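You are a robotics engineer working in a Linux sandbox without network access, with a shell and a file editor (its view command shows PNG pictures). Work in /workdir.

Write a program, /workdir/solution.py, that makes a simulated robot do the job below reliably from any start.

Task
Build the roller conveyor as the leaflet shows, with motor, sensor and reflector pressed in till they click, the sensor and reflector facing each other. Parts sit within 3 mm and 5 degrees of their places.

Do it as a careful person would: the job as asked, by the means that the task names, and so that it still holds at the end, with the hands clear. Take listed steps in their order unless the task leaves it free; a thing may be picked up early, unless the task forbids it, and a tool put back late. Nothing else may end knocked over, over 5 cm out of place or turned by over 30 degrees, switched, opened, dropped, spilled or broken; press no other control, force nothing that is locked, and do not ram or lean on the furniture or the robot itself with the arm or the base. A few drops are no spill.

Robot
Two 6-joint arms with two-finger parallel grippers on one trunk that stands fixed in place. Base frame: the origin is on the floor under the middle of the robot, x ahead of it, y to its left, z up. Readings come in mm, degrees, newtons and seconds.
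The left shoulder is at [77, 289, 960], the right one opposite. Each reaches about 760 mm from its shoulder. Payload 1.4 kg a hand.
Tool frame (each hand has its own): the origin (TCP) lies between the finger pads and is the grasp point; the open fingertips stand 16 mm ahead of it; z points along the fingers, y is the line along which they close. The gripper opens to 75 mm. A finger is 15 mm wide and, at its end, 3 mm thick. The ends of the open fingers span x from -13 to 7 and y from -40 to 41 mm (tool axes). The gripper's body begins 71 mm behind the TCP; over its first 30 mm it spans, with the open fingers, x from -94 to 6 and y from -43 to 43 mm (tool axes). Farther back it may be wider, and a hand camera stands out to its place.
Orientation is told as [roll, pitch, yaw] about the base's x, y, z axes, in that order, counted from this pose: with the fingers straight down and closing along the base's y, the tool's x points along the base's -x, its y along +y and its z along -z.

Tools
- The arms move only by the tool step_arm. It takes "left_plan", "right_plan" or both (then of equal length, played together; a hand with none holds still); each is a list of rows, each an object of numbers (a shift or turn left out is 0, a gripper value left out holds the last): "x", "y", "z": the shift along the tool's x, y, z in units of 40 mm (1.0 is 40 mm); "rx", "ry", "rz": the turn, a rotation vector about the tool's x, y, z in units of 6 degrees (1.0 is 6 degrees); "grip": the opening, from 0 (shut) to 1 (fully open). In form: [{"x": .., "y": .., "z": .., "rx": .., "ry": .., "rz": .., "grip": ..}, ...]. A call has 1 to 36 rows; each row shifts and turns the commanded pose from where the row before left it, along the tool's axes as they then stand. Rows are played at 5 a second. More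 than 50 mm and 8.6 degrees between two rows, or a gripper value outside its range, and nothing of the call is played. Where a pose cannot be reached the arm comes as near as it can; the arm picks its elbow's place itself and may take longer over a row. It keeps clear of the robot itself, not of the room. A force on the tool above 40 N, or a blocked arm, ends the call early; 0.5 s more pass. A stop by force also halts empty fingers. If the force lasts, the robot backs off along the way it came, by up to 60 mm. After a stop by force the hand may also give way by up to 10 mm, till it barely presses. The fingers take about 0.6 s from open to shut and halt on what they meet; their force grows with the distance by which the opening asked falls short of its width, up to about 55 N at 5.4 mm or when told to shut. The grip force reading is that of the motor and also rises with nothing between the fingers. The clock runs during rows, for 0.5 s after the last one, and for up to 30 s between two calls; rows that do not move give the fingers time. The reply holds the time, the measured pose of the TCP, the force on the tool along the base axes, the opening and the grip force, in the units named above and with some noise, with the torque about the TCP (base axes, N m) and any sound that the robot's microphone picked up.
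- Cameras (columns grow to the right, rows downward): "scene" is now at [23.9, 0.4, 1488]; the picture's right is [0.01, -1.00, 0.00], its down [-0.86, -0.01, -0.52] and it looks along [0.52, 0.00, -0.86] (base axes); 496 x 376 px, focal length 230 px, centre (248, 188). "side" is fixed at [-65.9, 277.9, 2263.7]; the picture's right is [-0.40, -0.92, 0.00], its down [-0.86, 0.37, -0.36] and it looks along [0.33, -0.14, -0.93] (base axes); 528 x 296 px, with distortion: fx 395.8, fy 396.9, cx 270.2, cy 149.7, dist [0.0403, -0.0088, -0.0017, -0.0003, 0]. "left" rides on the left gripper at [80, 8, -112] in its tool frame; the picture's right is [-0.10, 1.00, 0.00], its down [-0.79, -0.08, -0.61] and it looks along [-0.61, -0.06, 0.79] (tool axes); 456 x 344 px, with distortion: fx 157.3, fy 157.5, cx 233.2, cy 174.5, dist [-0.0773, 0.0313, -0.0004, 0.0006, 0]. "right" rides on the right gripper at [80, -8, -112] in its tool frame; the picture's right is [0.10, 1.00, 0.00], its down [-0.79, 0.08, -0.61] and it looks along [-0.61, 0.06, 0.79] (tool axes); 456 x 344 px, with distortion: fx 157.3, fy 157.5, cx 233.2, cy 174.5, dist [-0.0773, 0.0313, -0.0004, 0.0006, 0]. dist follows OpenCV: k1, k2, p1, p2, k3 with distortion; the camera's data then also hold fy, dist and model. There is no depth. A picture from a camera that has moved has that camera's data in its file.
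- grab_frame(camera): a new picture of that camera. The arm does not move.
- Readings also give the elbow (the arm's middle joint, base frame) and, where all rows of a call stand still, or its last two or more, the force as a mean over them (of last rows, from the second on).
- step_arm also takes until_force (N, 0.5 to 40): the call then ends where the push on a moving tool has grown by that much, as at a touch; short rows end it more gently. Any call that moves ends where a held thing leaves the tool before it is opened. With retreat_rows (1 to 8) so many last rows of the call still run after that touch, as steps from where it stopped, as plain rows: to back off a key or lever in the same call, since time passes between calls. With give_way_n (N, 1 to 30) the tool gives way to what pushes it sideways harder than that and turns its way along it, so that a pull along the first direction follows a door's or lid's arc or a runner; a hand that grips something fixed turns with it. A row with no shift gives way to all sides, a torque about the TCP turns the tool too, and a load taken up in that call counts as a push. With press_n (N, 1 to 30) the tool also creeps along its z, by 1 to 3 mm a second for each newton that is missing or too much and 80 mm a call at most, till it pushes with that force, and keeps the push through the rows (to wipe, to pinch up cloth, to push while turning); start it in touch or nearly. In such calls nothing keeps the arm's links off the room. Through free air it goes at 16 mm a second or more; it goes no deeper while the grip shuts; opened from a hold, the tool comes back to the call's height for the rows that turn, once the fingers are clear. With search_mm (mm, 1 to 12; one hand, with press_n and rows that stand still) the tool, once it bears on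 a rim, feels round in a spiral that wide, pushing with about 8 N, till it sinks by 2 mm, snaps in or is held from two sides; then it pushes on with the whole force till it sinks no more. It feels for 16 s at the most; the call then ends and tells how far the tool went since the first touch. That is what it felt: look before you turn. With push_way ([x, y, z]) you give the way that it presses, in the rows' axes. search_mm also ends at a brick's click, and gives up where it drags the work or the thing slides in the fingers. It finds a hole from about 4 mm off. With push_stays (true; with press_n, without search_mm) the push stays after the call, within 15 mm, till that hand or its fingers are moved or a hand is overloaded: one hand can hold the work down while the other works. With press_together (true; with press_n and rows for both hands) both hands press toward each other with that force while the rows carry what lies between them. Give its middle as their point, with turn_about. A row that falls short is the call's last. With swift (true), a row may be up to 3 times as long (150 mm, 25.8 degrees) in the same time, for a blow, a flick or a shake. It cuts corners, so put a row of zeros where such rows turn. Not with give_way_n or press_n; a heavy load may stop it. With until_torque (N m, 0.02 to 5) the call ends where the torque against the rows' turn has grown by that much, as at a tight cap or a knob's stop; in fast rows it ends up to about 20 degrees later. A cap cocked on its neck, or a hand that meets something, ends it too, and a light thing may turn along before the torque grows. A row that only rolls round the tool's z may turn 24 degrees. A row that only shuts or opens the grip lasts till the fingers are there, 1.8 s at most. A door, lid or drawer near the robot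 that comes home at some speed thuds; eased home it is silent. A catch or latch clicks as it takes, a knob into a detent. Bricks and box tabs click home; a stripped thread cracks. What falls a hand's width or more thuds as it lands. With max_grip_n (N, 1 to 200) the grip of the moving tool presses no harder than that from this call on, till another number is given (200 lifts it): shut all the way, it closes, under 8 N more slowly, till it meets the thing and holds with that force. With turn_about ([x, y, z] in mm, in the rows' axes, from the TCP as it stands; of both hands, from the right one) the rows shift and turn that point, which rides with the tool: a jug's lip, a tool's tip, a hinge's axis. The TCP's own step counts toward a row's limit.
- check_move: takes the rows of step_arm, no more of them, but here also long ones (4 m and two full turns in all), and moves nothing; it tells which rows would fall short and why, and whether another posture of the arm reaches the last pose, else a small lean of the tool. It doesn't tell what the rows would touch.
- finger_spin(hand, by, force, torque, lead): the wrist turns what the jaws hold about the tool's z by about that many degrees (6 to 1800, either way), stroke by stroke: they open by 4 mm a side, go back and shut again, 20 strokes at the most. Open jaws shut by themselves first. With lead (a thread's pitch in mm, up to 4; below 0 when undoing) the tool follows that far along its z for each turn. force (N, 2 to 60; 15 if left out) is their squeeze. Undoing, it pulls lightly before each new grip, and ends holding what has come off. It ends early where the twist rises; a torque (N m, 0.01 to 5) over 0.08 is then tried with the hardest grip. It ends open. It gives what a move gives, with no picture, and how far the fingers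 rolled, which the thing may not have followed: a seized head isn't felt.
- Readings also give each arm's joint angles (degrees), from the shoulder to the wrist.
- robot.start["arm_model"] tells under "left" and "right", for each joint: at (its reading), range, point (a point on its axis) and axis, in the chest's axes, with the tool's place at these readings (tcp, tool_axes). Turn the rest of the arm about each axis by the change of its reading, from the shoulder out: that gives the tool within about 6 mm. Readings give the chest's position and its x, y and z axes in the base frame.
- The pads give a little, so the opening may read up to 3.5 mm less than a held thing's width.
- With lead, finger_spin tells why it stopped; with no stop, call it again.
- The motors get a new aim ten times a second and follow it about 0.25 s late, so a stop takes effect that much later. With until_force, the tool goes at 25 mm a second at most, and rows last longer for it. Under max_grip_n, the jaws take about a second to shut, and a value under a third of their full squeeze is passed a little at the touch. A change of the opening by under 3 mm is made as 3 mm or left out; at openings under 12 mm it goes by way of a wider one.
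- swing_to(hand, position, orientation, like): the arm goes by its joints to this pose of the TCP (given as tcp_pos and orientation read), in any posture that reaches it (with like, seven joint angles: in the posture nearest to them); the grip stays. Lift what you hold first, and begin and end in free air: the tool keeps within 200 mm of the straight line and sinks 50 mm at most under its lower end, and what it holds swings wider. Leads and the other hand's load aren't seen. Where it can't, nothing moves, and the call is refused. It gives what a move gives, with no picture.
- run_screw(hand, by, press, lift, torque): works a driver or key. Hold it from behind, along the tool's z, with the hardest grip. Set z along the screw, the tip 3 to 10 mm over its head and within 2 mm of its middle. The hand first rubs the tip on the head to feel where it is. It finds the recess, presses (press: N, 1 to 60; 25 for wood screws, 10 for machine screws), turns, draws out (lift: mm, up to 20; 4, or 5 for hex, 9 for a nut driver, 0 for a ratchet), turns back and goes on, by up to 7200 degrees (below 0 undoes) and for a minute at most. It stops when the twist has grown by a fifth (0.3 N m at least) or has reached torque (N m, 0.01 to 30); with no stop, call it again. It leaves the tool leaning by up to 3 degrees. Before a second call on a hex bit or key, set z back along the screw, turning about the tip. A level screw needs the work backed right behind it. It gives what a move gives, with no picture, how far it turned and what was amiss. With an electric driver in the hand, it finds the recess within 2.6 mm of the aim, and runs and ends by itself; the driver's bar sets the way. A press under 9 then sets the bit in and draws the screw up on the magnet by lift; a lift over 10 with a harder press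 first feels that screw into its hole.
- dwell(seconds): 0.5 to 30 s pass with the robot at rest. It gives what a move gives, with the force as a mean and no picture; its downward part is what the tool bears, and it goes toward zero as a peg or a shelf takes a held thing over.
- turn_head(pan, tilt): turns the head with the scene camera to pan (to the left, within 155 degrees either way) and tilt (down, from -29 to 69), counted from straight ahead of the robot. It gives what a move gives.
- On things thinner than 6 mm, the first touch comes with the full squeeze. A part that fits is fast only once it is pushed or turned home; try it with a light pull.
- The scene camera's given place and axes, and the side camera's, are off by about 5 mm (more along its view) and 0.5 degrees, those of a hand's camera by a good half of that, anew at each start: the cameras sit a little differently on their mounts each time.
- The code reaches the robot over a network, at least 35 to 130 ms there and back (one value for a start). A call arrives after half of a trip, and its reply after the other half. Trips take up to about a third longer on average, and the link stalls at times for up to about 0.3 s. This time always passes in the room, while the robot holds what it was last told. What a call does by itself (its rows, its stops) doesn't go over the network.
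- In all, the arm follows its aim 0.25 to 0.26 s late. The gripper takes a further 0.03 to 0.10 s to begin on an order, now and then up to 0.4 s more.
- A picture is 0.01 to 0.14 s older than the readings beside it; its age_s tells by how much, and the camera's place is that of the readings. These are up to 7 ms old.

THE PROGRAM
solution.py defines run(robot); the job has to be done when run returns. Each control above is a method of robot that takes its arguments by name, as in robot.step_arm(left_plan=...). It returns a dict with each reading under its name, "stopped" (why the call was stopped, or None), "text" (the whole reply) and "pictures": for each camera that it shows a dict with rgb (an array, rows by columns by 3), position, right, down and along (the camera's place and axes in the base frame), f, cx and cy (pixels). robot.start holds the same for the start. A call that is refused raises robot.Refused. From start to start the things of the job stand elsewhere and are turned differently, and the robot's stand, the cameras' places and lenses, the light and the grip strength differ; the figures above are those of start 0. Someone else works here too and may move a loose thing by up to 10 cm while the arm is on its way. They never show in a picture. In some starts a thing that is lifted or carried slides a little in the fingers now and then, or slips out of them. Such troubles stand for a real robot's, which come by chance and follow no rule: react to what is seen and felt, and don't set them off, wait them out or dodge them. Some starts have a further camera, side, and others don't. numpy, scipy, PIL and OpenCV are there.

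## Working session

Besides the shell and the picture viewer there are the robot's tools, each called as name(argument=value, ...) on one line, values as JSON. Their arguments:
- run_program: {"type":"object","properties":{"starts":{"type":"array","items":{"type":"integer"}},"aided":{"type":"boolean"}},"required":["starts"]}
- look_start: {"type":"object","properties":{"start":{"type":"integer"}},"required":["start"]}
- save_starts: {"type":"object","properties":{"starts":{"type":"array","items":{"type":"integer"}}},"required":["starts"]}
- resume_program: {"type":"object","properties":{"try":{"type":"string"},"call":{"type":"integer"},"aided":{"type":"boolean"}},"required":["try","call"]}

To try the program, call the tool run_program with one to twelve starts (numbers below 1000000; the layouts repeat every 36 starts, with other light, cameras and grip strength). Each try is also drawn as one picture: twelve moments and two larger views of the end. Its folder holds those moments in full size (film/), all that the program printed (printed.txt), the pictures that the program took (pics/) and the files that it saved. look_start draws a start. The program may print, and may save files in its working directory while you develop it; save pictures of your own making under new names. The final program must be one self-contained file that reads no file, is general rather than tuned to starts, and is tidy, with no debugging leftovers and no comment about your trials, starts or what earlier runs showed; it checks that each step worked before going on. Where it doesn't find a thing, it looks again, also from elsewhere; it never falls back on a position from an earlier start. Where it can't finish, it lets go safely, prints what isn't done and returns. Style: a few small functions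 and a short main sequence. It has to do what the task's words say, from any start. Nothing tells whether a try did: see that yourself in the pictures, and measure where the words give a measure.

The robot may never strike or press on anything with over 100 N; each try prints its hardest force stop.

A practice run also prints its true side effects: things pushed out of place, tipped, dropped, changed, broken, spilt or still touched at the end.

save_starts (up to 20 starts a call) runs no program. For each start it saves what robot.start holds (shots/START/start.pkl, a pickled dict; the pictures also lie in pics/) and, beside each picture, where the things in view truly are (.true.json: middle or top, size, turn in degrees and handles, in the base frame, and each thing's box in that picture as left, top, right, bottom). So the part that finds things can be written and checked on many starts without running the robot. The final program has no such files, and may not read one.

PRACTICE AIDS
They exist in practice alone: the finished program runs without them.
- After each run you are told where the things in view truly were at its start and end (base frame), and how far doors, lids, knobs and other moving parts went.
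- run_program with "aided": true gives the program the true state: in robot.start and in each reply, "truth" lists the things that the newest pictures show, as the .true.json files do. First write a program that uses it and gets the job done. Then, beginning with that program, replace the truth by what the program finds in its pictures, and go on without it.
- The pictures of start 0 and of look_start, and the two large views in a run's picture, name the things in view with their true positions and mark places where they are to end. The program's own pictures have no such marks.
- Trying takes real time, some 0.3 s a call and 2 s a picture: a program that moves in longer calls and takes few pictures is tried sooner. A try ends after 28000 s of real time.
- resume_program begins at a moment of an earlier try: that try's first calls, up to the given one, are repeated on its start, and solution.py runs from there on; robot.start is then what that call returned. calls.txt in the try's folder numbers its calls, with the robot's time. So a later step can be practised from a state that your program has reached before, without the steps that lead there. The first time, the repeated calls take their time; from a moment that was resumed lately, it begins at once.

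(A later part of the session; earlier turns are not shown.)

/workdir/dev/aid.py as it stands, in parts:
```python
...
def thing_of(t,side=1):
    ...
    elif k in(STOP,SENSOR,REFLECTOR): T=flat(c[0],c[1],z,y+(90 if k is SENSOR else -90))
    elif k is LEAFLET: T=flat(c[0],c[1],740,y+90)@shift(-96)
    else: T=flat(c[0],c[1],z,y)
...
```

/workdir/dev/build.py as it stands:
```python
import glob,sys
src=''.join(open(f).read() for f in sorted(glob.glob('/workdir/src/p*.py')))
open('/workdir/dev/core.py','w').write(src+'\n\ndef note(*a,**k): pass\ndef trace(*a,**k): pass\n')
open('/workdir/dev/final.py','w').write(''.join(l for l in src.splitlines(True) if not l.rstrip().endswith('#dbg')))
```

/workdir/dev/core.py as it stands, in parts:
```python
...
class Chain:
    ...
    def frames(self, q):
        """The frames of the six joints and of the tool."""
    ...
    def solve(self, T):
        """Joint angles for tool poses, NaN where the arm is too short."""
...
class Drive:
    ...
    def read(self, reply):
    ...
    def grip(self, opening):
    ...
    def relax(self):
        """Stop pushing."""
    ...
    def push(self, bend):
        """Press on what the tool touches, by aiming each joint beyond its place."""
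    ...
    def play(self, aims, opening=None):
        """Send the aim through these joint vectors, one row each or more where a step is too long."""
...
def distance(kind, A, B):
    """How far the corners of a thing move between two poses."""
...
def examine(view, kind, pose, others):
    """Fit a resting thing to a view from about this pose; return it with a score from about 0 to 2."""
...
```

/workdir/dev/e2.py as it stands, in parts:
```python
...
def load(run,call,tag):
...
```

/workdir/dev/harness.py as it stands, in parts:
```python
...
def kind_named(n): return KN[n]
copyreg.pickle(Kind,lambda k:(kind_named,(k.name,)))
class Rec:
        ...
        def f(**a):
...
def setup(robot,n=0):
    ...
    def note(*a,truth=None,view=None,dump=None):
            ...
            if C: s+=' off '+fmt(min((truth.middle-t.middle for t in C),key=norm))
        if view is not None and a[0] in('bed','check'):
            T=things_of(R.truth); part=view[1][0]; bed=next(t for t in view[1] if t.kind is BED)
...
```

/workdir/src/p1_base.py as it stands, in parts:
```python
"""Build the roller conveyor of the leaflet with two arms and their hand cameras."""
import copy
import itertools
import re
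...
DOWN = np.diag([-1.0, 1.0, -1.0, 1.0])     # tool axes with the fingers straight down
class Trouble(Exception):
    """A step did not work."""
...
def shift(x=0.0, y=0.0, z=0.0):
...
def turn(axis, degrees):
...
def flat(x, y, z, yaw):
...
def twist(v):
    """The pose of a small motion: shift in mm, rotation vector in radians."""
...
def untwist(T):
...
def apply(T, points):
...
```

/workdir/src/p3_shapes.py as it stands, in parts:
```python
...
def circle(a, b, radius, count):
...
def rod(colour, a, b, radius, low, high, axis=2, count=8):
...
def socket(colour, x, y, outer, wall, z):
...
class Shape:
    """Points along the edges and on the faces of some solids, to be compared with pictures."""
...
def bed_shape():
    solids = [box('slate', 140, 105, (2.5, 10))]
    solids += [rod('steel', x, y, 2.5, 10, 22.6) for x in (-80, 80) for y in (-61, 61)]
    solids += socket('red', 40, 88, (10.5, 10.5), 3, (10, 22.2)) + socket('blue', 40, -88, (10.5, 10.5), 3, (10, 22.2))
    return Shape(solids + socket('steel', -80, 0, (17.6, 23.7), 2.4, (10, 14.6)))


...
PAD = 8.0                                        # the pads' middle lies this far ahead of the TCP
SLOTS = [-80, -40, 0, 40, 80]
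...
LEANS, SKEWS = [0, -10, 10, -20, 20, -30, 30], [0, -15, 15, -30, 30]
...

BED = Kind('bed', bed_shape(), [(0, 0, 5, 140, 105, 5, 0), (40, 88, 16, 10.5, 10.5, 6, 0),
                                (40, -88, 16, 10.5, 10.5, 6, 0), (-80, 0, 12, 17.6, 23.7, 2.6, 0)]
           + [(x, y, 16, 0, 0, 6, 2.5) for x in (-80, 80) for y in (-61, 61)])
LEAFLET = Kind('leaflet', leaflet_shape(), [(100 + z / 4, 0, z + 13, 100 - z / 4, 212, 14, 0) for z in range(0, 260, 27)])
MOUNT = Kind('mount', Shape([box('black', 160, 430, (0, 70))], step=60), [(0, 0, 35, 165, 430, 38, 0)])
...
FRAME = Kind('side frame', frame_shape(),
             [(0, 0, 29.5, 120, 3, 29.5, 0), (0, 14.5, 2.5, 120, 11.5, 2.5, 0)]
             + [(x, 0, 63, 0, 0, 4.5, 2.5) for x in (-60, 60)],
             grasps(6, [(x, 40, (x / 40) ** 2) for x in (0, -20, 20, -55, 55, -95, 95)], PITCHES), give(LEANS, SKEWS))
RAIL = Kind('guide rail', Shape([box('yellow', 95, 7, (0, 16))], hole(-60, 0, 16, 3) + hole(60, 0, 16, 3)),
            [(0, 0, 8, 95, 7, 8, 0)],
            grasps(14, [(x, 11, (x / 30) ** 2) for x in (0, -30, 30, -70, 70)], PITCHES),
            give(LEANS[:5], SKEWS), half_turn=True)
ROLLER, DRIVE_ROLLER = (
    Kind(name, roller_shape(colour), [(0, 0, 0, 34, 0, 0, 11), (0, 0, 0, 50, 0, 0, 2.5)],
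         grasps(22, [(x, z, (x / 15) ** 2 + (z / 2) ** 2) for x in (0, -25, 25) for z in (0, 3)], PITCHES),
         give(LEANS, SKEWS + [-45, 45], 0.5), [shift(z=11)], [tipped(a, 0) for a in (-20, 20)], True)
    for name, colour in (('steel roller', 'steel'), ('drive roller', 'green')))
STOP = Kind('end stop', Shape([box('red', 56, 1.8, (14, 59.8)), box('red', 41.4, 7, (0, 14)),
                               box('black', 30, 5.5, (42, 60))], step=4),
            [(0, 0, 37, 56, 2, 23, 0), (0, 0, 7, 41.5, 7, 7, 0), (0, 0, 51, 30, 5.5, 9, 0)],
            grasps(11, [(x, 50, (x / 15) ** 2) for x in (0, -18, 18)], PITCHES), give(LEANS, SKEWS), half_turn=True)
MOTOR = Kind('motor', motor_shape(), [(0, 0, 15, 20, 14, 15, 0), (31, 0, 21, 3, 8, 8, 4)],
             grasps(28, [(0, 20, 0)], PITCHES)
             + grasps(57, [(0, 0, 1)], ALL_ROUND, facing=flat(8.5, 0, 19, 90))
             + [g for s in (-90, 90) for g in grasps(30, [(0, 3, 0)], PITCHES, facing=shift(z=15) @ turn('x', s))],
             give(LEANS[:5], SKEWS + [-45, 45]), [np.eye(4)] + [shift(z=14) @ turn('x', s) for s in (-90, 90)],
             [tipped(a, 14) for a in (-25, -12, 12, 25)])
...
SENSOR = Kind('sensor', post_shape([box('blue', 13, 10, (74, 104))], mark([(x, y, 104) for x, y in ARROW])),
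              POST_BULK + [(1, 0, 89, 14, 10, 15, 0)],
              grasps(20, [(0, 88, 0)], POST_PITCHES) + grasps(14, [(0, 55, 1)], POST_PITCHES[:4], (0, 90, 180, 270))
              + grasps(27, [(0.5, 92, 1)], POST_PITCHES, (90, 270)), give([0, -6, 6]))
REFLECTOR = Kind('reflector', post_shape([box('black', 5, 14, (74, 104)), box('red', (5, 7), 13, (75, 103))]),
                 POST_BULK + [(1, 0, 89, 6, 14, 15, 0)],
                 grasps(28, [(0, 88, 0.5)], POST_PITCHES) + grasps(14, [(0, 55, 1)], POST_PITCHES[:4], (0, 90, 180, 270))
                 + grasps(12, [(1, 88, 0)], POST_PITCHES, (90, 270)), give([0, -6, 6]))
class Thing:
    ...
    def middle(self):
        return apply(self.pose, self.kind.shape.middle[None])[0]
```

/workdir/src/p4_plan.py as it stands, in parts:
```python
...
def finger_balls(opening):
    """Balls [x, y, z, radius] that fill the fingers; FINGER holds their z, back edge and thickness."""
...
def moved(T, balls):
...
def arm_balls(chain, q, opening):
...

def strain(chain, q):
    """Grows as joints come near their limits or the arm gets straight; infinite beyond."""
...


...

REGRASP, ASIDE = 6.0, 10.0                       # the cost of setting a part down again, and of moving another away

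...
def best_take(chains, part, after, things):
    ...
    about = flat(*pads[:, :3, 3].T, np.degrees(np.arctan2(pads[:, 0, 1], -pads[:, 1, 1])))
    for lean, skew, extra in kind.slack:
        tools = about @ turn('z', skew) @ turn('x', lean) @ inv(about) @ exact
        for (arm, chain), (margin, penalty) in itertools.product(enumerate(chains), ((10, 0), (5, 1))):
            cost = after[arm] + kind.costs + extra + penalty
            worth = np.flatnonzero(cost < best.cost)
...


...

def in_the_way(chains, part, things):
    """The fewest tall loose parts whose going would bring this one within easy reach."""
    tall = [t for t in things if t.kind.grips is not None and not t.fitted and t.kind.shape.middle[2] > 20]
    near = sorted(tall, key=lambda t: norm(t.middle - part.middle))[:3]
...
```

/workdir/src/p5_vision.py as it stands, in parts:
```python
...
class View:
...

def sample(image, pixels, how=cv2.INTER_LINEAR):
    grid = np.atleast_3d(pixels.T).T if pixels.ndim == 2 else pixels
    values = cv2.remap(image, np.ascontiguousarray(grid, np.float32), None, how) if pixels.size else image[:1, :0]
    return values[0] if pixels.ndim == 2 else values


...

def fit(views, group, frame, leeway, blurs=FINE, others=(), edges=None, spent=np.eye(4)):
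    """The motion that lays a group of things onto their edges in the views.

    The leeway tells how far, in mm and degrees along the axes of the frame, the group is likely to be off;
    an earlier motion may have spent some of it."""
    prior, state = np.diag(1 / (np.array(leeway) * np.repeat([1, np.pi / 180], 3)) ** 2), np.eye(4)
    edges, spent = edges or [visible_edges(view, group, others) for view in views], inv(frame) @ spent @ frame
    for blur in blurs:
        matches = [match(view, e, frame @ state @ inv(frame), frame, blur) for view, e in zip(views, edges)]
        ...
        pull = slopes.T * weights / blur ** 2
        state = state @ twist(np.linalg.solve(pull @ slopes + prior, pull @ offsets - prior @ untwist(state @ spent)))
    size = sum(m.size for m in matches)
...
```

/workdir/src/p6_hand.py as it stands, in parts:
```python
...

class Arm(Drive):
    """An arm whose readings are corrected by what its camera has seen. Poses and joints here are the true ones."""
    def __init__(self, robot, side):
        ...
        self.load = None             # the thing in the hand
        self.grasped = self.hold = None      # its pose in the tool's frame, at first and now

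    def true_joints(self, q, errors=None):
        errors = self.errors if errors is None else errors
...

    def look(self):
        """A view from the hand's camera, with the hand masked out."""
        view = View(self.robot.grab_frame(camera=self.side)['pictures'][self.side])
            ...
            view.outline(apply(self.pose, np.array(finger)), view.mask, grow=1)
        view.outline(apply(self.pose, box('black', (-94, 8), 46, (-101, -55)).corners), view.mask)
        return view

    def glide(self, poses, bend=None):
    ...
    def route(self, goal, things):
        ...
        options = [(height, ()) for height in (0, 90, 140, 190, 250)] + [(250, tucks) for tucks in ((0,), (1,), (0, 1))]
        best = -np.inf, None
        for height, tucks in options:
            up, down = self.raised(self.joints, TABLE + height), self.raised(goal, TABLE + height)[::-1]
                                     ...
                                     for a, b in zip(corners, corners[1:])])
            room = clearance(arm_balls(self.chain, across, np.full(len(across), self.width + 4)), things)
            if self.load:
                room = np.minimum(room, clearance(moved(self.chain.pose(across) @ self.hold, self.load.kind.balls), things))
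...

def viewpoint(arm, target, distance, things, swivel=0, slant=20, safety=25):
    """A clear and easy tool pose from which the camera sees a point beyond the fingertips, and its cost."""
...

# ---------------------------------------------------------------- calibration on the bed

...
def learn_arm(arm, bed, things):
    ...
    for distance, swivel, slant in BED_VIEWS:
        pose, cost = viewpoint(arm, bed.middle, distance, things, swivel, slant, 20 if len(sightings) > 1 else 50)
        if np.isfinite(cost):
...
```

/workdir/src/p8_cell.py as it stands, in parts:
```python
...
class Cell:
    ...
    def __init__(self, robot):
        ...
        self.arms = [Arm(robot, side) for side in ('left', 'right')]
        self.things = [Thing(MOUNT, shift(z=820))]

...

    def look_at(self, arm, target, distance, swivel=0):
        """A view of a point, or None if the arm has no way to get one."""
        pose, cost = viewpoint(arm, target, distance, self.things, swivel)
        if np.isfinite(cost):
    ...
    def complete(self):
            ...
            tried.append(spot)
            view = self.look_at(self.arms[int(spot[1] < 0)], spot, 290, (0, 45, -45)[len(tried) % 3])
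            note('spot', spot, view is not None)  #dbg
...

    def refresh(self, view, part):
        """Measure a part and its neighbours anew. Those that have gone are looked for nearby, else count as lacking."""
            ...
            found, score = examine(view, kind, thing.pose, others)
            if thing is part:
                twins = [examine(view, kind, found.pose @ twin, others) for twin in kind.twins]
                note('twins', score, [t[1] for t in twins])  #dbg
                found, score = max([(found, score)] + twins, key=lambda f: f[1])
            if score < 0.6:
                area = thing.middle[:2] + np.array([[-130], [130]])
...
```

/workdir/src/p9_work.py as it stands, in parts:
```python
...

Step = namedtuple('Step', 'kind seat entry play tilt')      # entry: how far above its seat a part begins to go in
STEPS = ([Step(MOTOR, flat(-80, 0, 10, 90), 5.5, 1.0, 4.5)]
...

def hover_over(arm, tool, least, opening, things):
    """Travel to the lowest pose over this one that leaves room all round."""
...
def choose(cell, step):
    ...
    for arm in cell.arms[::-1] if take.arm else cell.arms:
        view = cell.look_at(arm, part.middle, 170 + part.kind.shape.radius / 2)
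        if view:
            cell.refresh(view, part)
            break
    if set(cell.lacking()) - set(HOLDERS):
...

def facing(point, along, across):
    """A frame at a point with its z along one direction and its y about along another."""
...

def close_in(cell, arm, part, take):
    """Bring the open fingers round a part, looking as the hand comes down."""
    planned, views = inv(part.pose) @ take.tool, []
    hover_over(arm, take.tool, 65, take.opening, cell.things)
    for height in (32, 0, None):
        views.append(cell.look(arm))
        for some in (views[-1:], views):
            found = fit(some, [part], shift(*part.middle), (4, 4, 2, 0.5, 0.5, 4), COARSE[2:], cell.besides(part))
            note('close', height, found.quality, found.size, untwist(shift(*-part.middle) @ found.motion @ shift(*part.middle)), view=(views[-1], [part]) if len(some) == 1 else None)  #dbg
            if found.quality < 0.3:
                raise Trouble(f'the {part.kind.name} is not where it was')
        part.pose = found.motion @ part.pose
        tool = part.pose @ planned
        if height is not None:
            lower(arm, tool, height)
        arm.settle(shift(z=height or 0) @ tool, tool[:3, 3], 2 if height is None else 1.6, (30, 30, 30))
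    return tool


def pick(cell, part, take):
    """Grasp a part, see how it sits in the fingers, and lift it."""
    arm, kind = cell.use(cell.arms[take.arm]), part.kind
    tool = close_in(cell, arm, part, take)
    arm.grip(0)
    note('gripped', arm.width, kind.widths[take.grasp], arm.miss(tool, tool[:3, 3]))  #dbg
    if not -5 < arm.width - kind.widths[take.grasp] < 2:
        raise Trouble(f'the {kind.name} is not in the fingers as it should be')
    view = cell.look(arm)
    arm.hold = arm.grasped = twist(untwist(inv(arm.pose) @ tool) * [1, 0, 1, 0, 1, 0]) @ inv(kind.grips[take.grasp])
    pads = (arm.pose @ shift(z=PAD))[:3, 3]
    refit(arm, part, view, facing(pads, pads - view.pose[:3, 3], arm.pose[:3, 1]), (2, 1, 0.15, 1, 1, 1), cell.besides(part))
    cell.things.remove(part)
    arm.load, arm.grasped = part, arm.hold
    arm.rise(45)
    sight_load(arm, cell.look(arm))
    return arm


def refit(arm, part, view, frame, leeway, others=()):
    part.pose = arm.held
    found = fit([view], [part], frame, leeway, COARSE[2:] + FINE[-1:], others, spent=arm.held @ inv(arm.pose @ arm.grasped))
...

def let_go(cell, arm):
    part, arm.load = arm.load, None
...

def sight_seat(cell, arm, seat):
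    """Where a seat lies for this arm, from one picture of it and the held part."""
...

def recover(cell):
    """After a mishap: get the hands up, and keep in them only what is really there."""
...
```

View /workdir/view/a.png

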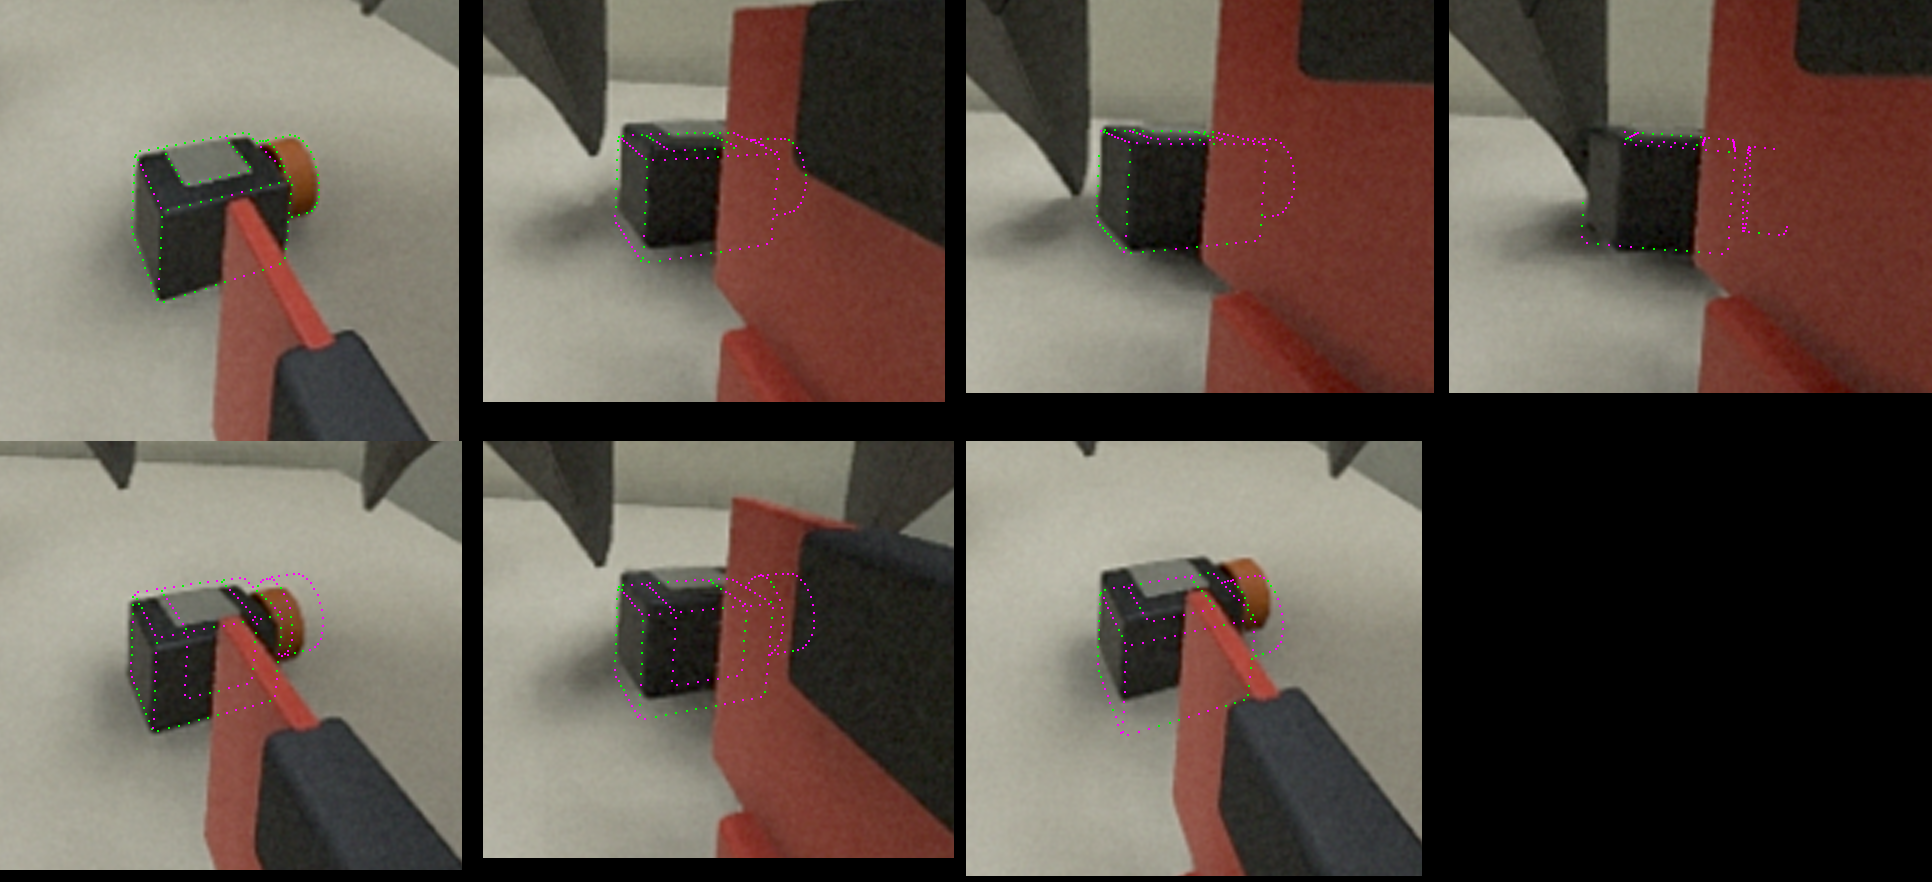

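```bash
cd /workdir; python - <<'E'
def sub(p,*pairs):
    s=open(p).read()
    for a,b in pairs:
        assert a in s,(p,a)
        s=s.replace(a,b)
    open(p,'w').write(s)
sub('src/p3_shapes.py',
('''    solids = [box('slate', 140, 105, (2.5, 10))]
    solids += [rod('steel', x, y, 2.5, 10, 22.6) for x in (-80, 80) for y in (-61, 61)]
    solids += socket('red', 40, 88, (10.5, 10.5), 3, (10, 22.2)) + socket('blue', 40, -88, (10.5, 10.5), 3, (10, 22.2))
    return Shape(solids + socket('steel', -80, 0, (17.6, 23.7), 2.4, (10, 14.6)))''',
'''    solids = [box('slate', 140, 105, (-7.5, 0))]
    solids += [rod('steel', x, y, 2.5, 0, 12.6) for x in (-80, 80) for y in (-61, 61)]
    solids += socket('red', 40, 88, (10.5, 10.5), 3, (0, 12.2)) + socket('blue', 40, -88, (10.5, 10.5), 3, (0, 12.2))
    return Shape(solids + socket('steel', -80, 0, (17.6, 23.7), 2.4, (0, 4.6)))'''),
('''[(0, 0, 5, 140, 105, 5, 0), (40, 88, 16, 10.5, 10.5, 6, 0),
                                (40, -88, 16, 10.5, 10.5, 6, 0), (-80, 0, 12, 17.6, 23.7, 2.6, 0)]
           + [(x, y, 16, 0, 0, 6, 2.5) for x in (-80, 80) for y in (-61, 61)])''',
'''[(0, 0, -5, 140, 105, 5, 0), (40, 88, 6, 10.5, 10.5, 6, 0),
                                (40, -88, 6, 10.5, 10.5, 6, 0), (-80, 0, 2, 17.6, 23.7, 2.6, 0)]
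           + [(x, y, 6, 0, 0, 6, 2.5) for x in (-80, 80) for y in (-61, 61)], rests=[shift(z=11.3)])'''),
('''        return apply(self.pose, self.kind.shape.middle[None])[0]
''','''        return apply(self.pose, self.kind.shape.middle[None])[0]

    def spots(self, count=12):
        """Some points spread over the thing."""
        points = self.kind.shape.points
        return apply(self.pose, points[np.linspace(0, len(points) - 1, count).astype(int)])
'''))
sub('dev/aid.py',("    elif k is LEAFLET:","    elif k is BED: T=flat(c[0],c[1],z+11.3,y)\n    elif k is LEAFLET:"))
sub('src/p4_plan.py',
('''def strain(chain, q):''','''def screened(eyes, points, things):
    """The share of these points that the things' bulk hides from each eye."""
    hidden = np.zeros((len(eyes), len(points)), bool)
    for thing in things:
        a, b = apply(inv(thing.pose), eyes)[:, None], apply(inv(thing.pose), points)
        for box in thing.kind.bulk:
            t = np.array([(box[:3] + side * (box[3:6] + 0.8 * box[6]) - a) / (b - a + 1e-9) for side in (-1, 1)])
            hidden |= np.maximum(t.min(0).max(-1), 0) < np.minimum(t.max(0).min(-1), 0.98)
    return hidden.mean(1)


def strain(chain, q):'''),
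('''REGRASP, ASIDE = 6.0, 10.0                       # the cost of setting a part down again, and of moving another away''',
 '''REGRASP = 6.0                                    # the cost of setting a part down again'''),
('''    for lean, skew, extra in kind.slack:
''','''    hidden = 8 * screened((exact @ shift(80, 0, -112))[:, :3, 3], part.spots(), things)
    for lean, skew, extra in kind.slack:
'''),
("cost = after[arm] + kind.costs + extra + penalty","cost = after[arm] + kind.costs + hidden + extra + penalty"))
s=open('src/p4_plan.py').read(); s=s[:s.index('\n\ndef in_the_way')]; open('src/p4_plan.py','w').write(s)
sub('src/p5_vision.py',
(", edges=None, spent=np.eye(4)):",", edges=None):"),
('''is likely to be off;
    an earlier motion may have spent some of it."""''','''is likely to be off."""'''),
("    edges, spent = edges or [visible_edges(view, group, others) for view in views], inv(frame) @ spent @ frame\n","    edges = edges or [visible_edges(view, group, others) for view in views]\n"),
("untwist(state @ spent)","untwist(state)"),
('''

def sample(image''','''
    def cover(self, balls):
        """Mask out what lies behind these balls."""
        star = np.array(list(itertools.product((-1, 0, 1), repeat=3)))
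        star = star / np.maximum(norm(star, axis=1), 1)[:, None]
        for ball in balls[apply(inv(self.pose), balls[:, :3])[:, 2] > balls[:, 3] + 10]:
            self.outline(ball[:3] + (ball[3] + 2) * star, self.mask, grow=1)


def sample(image'''))
s=open('src/p6_hand.py').read()
i,j=s.index('def viewpoint('),s.index('# ---------------------------------------------------------------- calibration')
s=s[:i]+'''def viewpoint(arm, points, distance, things, screens, swivel=0, slant=20, safety=25, across=None):
    """A clear and easy tool pose from which the camera sees some points past the screens, and its cost.

    The view is to come from a side (swivel), or else to cross another line of sight."""
    target = points.mean(0)
    heading = np.degrees(np.arctan2(*(target - arm.chain.base)[1::-1]))
    yaw, pitch, aim, scale = (v.ravel() for v in np.meshgrid(range(-90, 91, 15), range(-56, 33, 8), (2, 12, 22), (1, 1.2, 1.5)))
    eye = shift(*arm.mount[:3, 3]) @ turn('y', -aim) @ shift(z=distance * scale)
    poses = shift(*target) @ turn('z', heading + yaw) @ turn('y', pitch) @ DOWN @ shift(*-eye[:, :3, 3].T)
    eyes = (poses @ arm.mount)[:, :3, 3]
    if across is None:
        cost = ((aim - pitch - slant) / 15) ** 2 + ((yaw - swivel) / 35) ** 2 + 10 * (scale - 1)
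    else:
        cost = ((aim - pitch - slant) / 25) ** 2 + 12 * ((eyes - target) @ across / (distance * scale)) ** 2 + 5 * (scale - 1)
    cost += ((aim - 14) / 15) ** 2 + strain(arm.chain, arm.chain.solve(poses))
    some = np.argsort(cost)[:300 if across is None else 700]
    cost = cost[some] + effort(arm.chain, poses[some], 75, things, safety) + 12 * screened(eyes[some], points, screens)
    return poses[some[cost.argmin()]], cost.min()


'''+s[j:]
open('src/p6_hand.py','w').write(s)
sub('src/p6_hand.py',
("        self.grasped = self.hold = None      # its pose in the tool's frame, at first and now\n","        self.hold = None             # its pose in the tool's frame\n        self.partner = None          # the other arm\n"),
('''    def look(self):
        """A view from the hand's camera, with the hand masked out."""''','''    def balls(self, postures):
        return arm_balls(self.chain, np.array(postures), np.full(len(postures), self.width + 2))

    def body(self, postures, margin=0):
        """The room that this arm takes up in some postures, as a thing for the other arm to keep clear of."""
        upper = moved(self.chain.frames(postures[0])[1], np.array([(0, 0, z, 55.0) for z in (90, 180, 264)]))
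        balls = np.r_[upper, self.balls(postures)[:, np.r_[:35, 35:85:4]].reshape(-1, 4)]
        return Thing(Bulk(np.c_[balls[:, :3], 0 * balls[:, :3], balls[:, 3] + margin]), np.eye(4))

    def look(self):
        """A view from the hand's camera, with both hands masked out."""'''),
('''(-101, -55)).corners), view.mask)
''','''(-101, -55)).corners), view.mask)
        view.cover(self.partner.balls([self.partner.joints])[0])
'''),
('''        best = -np.inf, None
''','''        best, partner = (-np.inf, None), self.partner.body([self.partner.joints])
'''),
('''            room = clearance(arm_balls(self.chain, across, np.full(len(across), self.width + 4)), things)
''','''            room = np.minimum(clearance(self.balls(across), things),
                              clearance(self.balls([*up, *across[::2], *down]), [partner], 0).min())
'''),
("viewpoint(arm, bed.middle, distance, things, swivel, slant,","viewpoint(arm, bed.middle[None], distance, things, [], swivel, slant,"),
('''class Arm(Drive):''','''Bulk = namedtuple('Bulk', 'bulk')


class Arm(Drive):'''))
sub('src/p8_cell.py',
('''        self.things = [Thing(MOUNT''','''        self.arms[0].partner, self.arms[1].partner = self.arms[::-1]
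        self.things = [Thing(MOUNT'''),
('''    def look_at(self, arm, target, distance, swivel=0):
        """A view of a point, or None if the arm has no way to get one."""
        pose, cost = viewpoint(arm, target, distance, self.things, swivel)''','''    def look_at(self, arm, points, distance, swivel=0, part=None):
        """A view of some points, or None if the arm has no way to get one."""
        pose, cost = viewpoint(arm, points, distance, self.things, self.besides(part), swivel)'''),
("self.look_at(self.arms[int(spot[1] < 0)], spot, 290,","self.look_at(self.arms[int(spot[1] < 0)], spot + np.c_[circle(0, 0, 25, 8), np.zeros(8)], 290,"),
("    def refresh(self, view, part):","    def refresh(self, view, part, twins=()):"),
('''            if thing is part:
                twins = [examine(view, kind, found.pose @ twin, others) for twin in kind.twins]
                note('twins', score, [t[1] for t in twins])  #dbg
                found, score = max([(found, score)] + twins, key=lambda f: f[1])
''','''            if thing is part:
                rivals = [examine(view, kind, found.pose @ twin, others) for twin in twins]
                note('twins', score, [t[1] for t in rivals])  #dbg
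                found, score = max([(found, score)] + rivals, key=lambda f: f[1])
'''.replace('rivals','turned')))

s=open('src/p9_work.py').read()
i,j=s.index('Step = namedtuple'),s.index('def hover_over')
s=s[:i]+'''Step = namedtuple('Step', 'kind seat entry tilt')      # entry: how far above its seat a part begins to go in
STEPS = ([Step(MOTOR, flat(-80, 0, 0, 90), 4.6, 3)]
         + [Step(FRAME, flat(0, y, 0, yaw), 13, 0) for y, yaw in ((46, 0), (-46, 180))]
         + [Step(ROLLER if x > -80 else DRIVE_ROLLER, flat(x, 0, 45.2, 90), 24, 0) for x in SLOTS]
         + [Step(RAIL, flat(0, y, 58.8, 0), 11, 0) for y in (46, -46)]
         + [Step(STOP, flat(106, 0, 28.7, 90), 30, 0),
            Step(SENSOR, flat(40, -88, 0, 90), 12.2, 7), Step(REFLECTOR, flat(40, 88, 0, -90), 12.2, 7)])


def seats_of(cell, step):
    """The poses in which a part is at home. Those that rest on the frames follow the frames' play."""
    seat = cell.bed.pose @ step.seat
    plays = [untwist(inv(seat) @ t.pose @ inv(cell.bed.pose @ t.seat) @ seat) for t in cell.assembly
             if t.kind is FRAME and step.seat[2, 3] > 0 and abs(t.seat[1, 3] - step.seat[1, 3]) < 50]
    if plays:
        seat = seat @ twist(np.mean(plays, 0) * [1, 1, 0, 0, 0, 1])
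    rolls = LEANS if step.kind in (ROLLER, DRIVE_ROLLER) else [0]
    return np.array([seat @ turn('z', 180 * half) @ turn('x', roll) for half in {0, step.kind.half_turn} for roll in rolls])


'''+s[j:]
i,j=s.index('def facing('),s.index('def let_go')
s=s[:i]+'''def close_in(cell, arm, part, take):
    """Bring the open fingers round a part, looking as the hand comes down."""
    expected, planned = part.pose, inv(part.pose) @ take.tool
    hover_over(arm, take.tool, 65, take.opening, cell.things)
    views = [cell.look(arm)]
    cell.refresh(views[0], part)
    if part not in cell.things or norm(apply(part.pose, part.kind.shape.corners) - apply(expected, part.kind.shape.corners), axis=1).max() > 22:
        raise Trouble(f'the {part.kind.name} is not where it was')
    for height in (30, 0):
        tool = part.pose @ planned
        lower(arm, tool, height)
        arm.settle(shift(z=height) @ tool, tool[:3, 3], 2.2, (30, 30, 30), 3)
        views.append(cell.look(arm))
        for some in (views[-1:], views):
            found = fit(some, [part], shift(*part.middle), (3, 3, 2, 0.5, 0.5, 3), COARSE[2:], cell.besides(part))
            note('close', height, found.quality, found.size, untwist(shift(*-part.middle) @ found.motion @ shift(*part.middle)), view=(views[-1], [part]) if len(some) == 1 else None)  #dbg
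            if found.quality < 0.3:
                raise Trouble(f'the {part.kind.name} is not where it was')
        part.pose = found.motion @ part.pose
    tool = part.pose @ planned
    arm.settle(tool, tool[:3, 3], 2.2, (30, 30, 30), 3)
    return tool


def pick(cell, part, take):
    """Grasp a part, lift it, and see how it sits in the fingers."""
    arm, kind = cell.use(cell.arms[take.arm]), part.kind
    tool = close_in(cell, arm, part, take)
    slack = untwist(inv(arm.pose) @ tool) * [1, 0, 1, 0, 1, 0]
    arm.grip(0)
    note('gripped', arm.width, kind.widths[take.grasp], arm.miss(tool, tool[:3, 3]))  #dbg
    if not -5 < arm.width - kind.widths[take.grasp] < 2:
        raise Trouble(f'the {kind.name} is not in the fingers as it should be')
    cell.things.remove(part)
    arm.load, arm.hold = part, twist(slack) @ inv(kind.grips[take.grasp])
    arm.rise(45)
    sight_load(arm, [cell.look(arm)], cell.things, 1.5)
    return arm


def sight_load(arm, views, others, sideways, tool=None):
    """Measure how the part sits between the pads, where it may have slid down or swung round."""
    tool, part = arm.pose if tool is None else tool, arm.load
    frame, part.pose = tool @ shift(z=PAD) @ turn('y', np.degrees(np.arctan2(-tool[2, 0], -tool[2, 2]))), tool @ arm.hold
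    found = fit(views, [part], frame, (sideways, 0.7, 3, 0.7, 3, 0.7), COARSE[1:] + FINE[-1:], others)
    note('load', found.quality, found.size, untwist(inv(frame) @ found.motion @ frame), arm.width, view=(views[0], [Thing(part.kind, found.motion @ part.pose)]))  #dbg
    if found.quality < 0.25:
        raise Trouble(f'the {part.kind.name} does not show in the fingers')
    part.pose = found.motion @ part.pose
    arm.hold = inv(tool) @ part.pose


'''+s[j:]
s=s.replace("    sight_load(arm, cell.look(arm))\n    tool = place","    sight_load(arm, [cell.look(arm)], cell.things, 0.3)\n    tool = place")
i,j=s.index('def sight_seat('),s.index('def recover')
s=s[:i]+'''def watch(cell, arm, seat):
    """Bring the other arm's camera to see the held part at its seat from the side. Return the arms that see it."""
    tools = shift(z=np.array([15, 80])) @ seat @ inv(arm.hold)
    postures = [arm.joints, *np.where(np.isnan(arm.chain.solve(tools)), arm.joints, arm.chain.solve(tools))]
    part = Thing(arm.load.kind, tools[0] @ arm.hold)
    sight, things = part.middle - (tools[0] @ arm.mount)[:3, 3], [*cell.things, arm.load]
    pose, cost = viewpoint(arm.partner, part.spots(24), 215, things + [arm.body(postures, 25)],
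                           cell.things + [arm.body(postures[1:2])], slant=50, across=sight / norm(sight))
    eye = part.middle - (pose @ arm.partner.mount)[:3, 3]  #dbg
    note('watch', cost, norm(eye), np.degrees(np.arccos(eye @ sight / norm(eye) / norm(sight))))  #dbg
    if np.isinf(cost):
        return [arm]
    arm.partner.travel(pose, things, 75)
    return [arm, arm.partner]


def sight_assembly(cell, arms, part):
    """A view from each arm, set right by the assembly in it, and the motion from the first arm's world to the true one."""
    views, motions, assembly = [cell.look(arm) for arm in arms], [], cell.assembly
    for view in views:
        found = fit([view], assembly, shift(*part.middle), (4, 4, 4, 1, 1, 1), COARSE[1:], [part, *cell.besides(part, *assembly)])
        note('view', found.quality, found.size, untwist(shift(*-part.middle) @ found.motion @ shift(*part.middle)))  #dbg
        if found.quality < 0.35:
            raise Trouble('the bed is not where it was')
        motions.append(inv(found.motion))
        view.pose = motions[-1] @ view.pose
    for frame in [t for t in assembly if t.kind is FRAME]:
        frame.pose = cell.bed.pose @ frame.seat
        frame.pose = fit(views, [frame], frame.pose, (1, 1, 0.1, 0.2, 0.1, 0.5), FINE, [part, *cell.besides(part, frame)]).motion @ frame.pose
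    return views, motions[0]


class Fitting:
    """Puts the part that an arm holds into one of a step's seats."""

    def __init__(self, cell, arm, step, index):
        self.cell, self.arm, self.step, self.index = cell, arm, step, index
        self.part, self.seat = arm.load, seats_of(cell, step)[index]
        hover_over(arm, self.seat @ inv(arm.hold), step.entry + 22, arm.width, cell.things)
        self.part.pose, arm.clicked = arm.held, False
        self.arms = watch(cell, arm, self.seat)

    def sight(self):
        """Measure the part in the fingers, and where the seat lies for this arm."""
        arm, self.part.pose = self.arm, self.arm.held
        views, motion = sight_assembly(self.cell, self.arms, self.part)
        sight_load(arm, views, self.cell.things, 3 if len(views) > 1 else 0.3, motion @ arm.pose)
        self.seat = inv(motion) @ seats_of(self.cell, self.step)[self.index]
        for i, view in enumerate(views):  #dbg
            note('bed' if i == 0 else 'side', self.offset() if i == 0 else '', view=(view, [self.part] + self.cell.assembly))  #dbg

    def offset(self):  #dbg
        return untwist(inv(self.seat) @ self.arm.held)  #dbg
  #dbg
    def heights(self):
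        """How far the part's corners are above their places."""
        corners = self.part.kind.shape.corners * [1, self.part.kind.grips is None or self.step.entry != 24, 1]
        return apply(self.arm.held, corners)[:, 2] - apply(self.seat, corners)[:, 2]

    def lower(self, offset, height, bend=None):
        lower(self.arm, self.seat @ offset @ inv(self.arm.hold), height, bend)

    def line_up(self, offset):
        """Hold the part just over its entry, at an offset from its seat."""
        arm, height = self.arm, self.step.entry + 6
        self.sight()
        if self.heights().mean() > height + 8:
            self.lower(offset, height + 2)
            self.sight()
        goal = shift(z=height) @ self.seat @ offset @ inv(arm.hold)
        arm.settle(goal, arm.held[:3, 3], 1.2, (30, 30, max(25, 0.65 * self.part.kind.shape.corners[:, 0].max())), 3)
        note('aimed', arm.miss(goal, arm.held[:3, 3]))  #dbg

    def drop_in(self, attempt):
        """Lower the part straight into its seat, on later attempts a little aside."""
        offset = shift(*np.array([np.cos(2.4 * attempt), np.sin(2.4 * attempt)]) * 0.35 * np.sqrt(max(attempt - 2, 0)))
        self.line_up(offset)
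        self.lower(offset, self.step.entry - 6, 0)
        note('lowered', self.offset(), self.step.entry)  #dbg
        if self.heights().mean() > self.step.entry - 2:
            return False
        self.lower(np.eye(4), -4, 0)
        self.sight()
        note('seated', self.heights().min(), self.heights().max())  #dbg
        return self.heights().mean() < 2.5 and self.heights().max() < 5

    def slide_in(self, attempt):
        """Set the part's foot down with a corner in its socket, slide it into that corner, stand it up and press."""
        arm, step, corners = self.arm, self.step, np.array([45, 135, 225, 315])
        offsets = turn('z', corners) @ shift(-step.tilt / 3.5) @ turn('y', step.tilt) @ turn('z', -corners)
        ways = (self.seat @ turn('z', corners))[:, :3, 0]
        cost = effort(arm.chain, shift(z=step.entry) @ self.seat @ offsets @ inv(arm.hold), arm.width, self.cell.things, 0)
        cost -= ways @ (self.seat[:3, 3] - arm.chain.base) / 125
        best = np.argsort(cost)[attempt // 2 % max(1, min(np.isfinite(cost).sum(), 2))]
        note('corner', cost, best)  #dbg
        self.line_up(offsets[best])
        self.lower(offsets[best], step.entry - 3, 0)
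        note('landed', self.offset(), step.entry)  #dbg
        arm.push(arm.pressing(2.2 * ways[best] - [0, 0, 2]))
        note('slid', self.offset())  #dbg
        upright = untwist(inv(arm.held) @ shift(*arm.held[:3, 3] - self.seat[:3, 3]) @ self.seat)
        arm.glide([arm.held @ twist(share * upright) @ inv(arm.hold) for share in (0.33, 0.67, 1)],
                  arm.pressing(ways[best] - [0, 0, 3]))
        note('upright', self.offset())  #dbg
        if step.entry > 8:
            arm.push(arm.pressing(0.5 * ways[best] - [0, 0, 4]))
        self.sight()
        note('sunk', self.heights().min(), self.heights().max())  #dbg
        return self.heights().mean() < 0.75 * step.entry and self.press_home()

    def press_home(self):
        """Press on the part, harder and harder, till it clicks."""
        for force in (12, 18, 24, 30):
            with contextlib.suppress(Trouble):
                if not self.arm.clicked:
                    self.arm.push(self.arm.pressing((0, 0, -force)))
                    note('press', force, self.offset())  #dbg
        return self.arm.clicked

    def insert(self):
        """Get the part in. Where it stays on a rim, lift it and try again."""
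        for attempt in range(12):
            if (self.slide_in if self.step.tilt else self.drop_in)(attempt):
                return
            self.arm.relax()
            self.arm.rise(self.step.entry + 9 - self.heights().min())
        raise Trouble(f'the {self.part.kind.name} does not go in')

    def check(self):
        """Measure the part that has been let go against the bed, and count it as fitted if it is at home."""
        cell, part = self.cell, self.part
        part.pose = seat = seats_of(cell, self.step)[self.index]
        views, _ = sight_assembly(cell, self.arms, part)
        found = fit(views, [part], seat, (1.5, 1.5, 1.5, 1, 1, 1), COARSE[2:], cell.besides(part))
        part.pose, part.seat = found.motion @ seat, inv(cell.bed.pose) @ seat
        part.fitted = self.arm.clicked or found.quality > 0.35 and distance(part.kind, part.pose, seat) < 3.5
        note('check', part.fitted, found.quality, found.size, untwist(inv(seat) @ part.pose), view=(views[-1], [part] + cell.assembly))  #dbg


def deliver(cell, arm, step):
    """Take the held part to its seat, or to a place on the table from which a better grasp leads there."""
    part, seats = arm.load, seats_of(cell, step)
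    tool, opening = inv(arm.hold), opened(arm.width, 4)
    direct = effort(arm.chain, seats @ tool, opening, cell.things, 0)
    cell.use(arm)
    if direct.min() > REGRASP:
        seated = put_costs(cell.chains, part.kind, seats, cell.things).min(0)
        places, onward, _ = detours(cell.chains, part, seated, cell.things)
        indirect = onward + effort(arm.chain, places @ tool, opening, cell.things, 0)
        note('detour', direct.min(), indirect.min())  #dbg
        if indirect.min() < direct.min():
            return set_down(cell, arm, places[indirect.argmin()])
    if np.isinf(direct.min()):
        raise Trouble(f'no way to put the {part.kind.name} down')
    fitting = Fitting(cell, arm, step, direct.argmin())
    fitting.insert()
    let_go(cell, arm)
    fitting.check()


'''+s[j:]
s=s.replace("cell.look_at(arm, part.middle, 170 + part.kind.shape.radius / 2)","cell.look_at(arm, part.spots(), 170 + part.kind.shape.radius / 2, part=part)").replace("cell.refresh(view, part)\n            break","cell.refresh(view, part, part.kind.twins)\n            break")
s=s.replace("corners = self.part.kind.shape.corners * [1, self.part.kind.grips is None or self.step.entry != 24, 1]","corners = self.part.kind.shape.corners")
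open('src/p9_work.py','w').write(s)
sub('src/p1_base.py',("import copy\n","import contextlib\nimport copy\n"))
sub('dev/harness.py',("copyreg.pickle(Kind","copyreg.pickle(Kind"),("a[0] in('bed','check')","a[0] in('bed','check')"))
E
cd dev; python build.py; python - <<'E'
from harness import *
print(len(BODY_BALLS),finger_balls(10.).shape)
E
```

```text
44 (64, 4)
```

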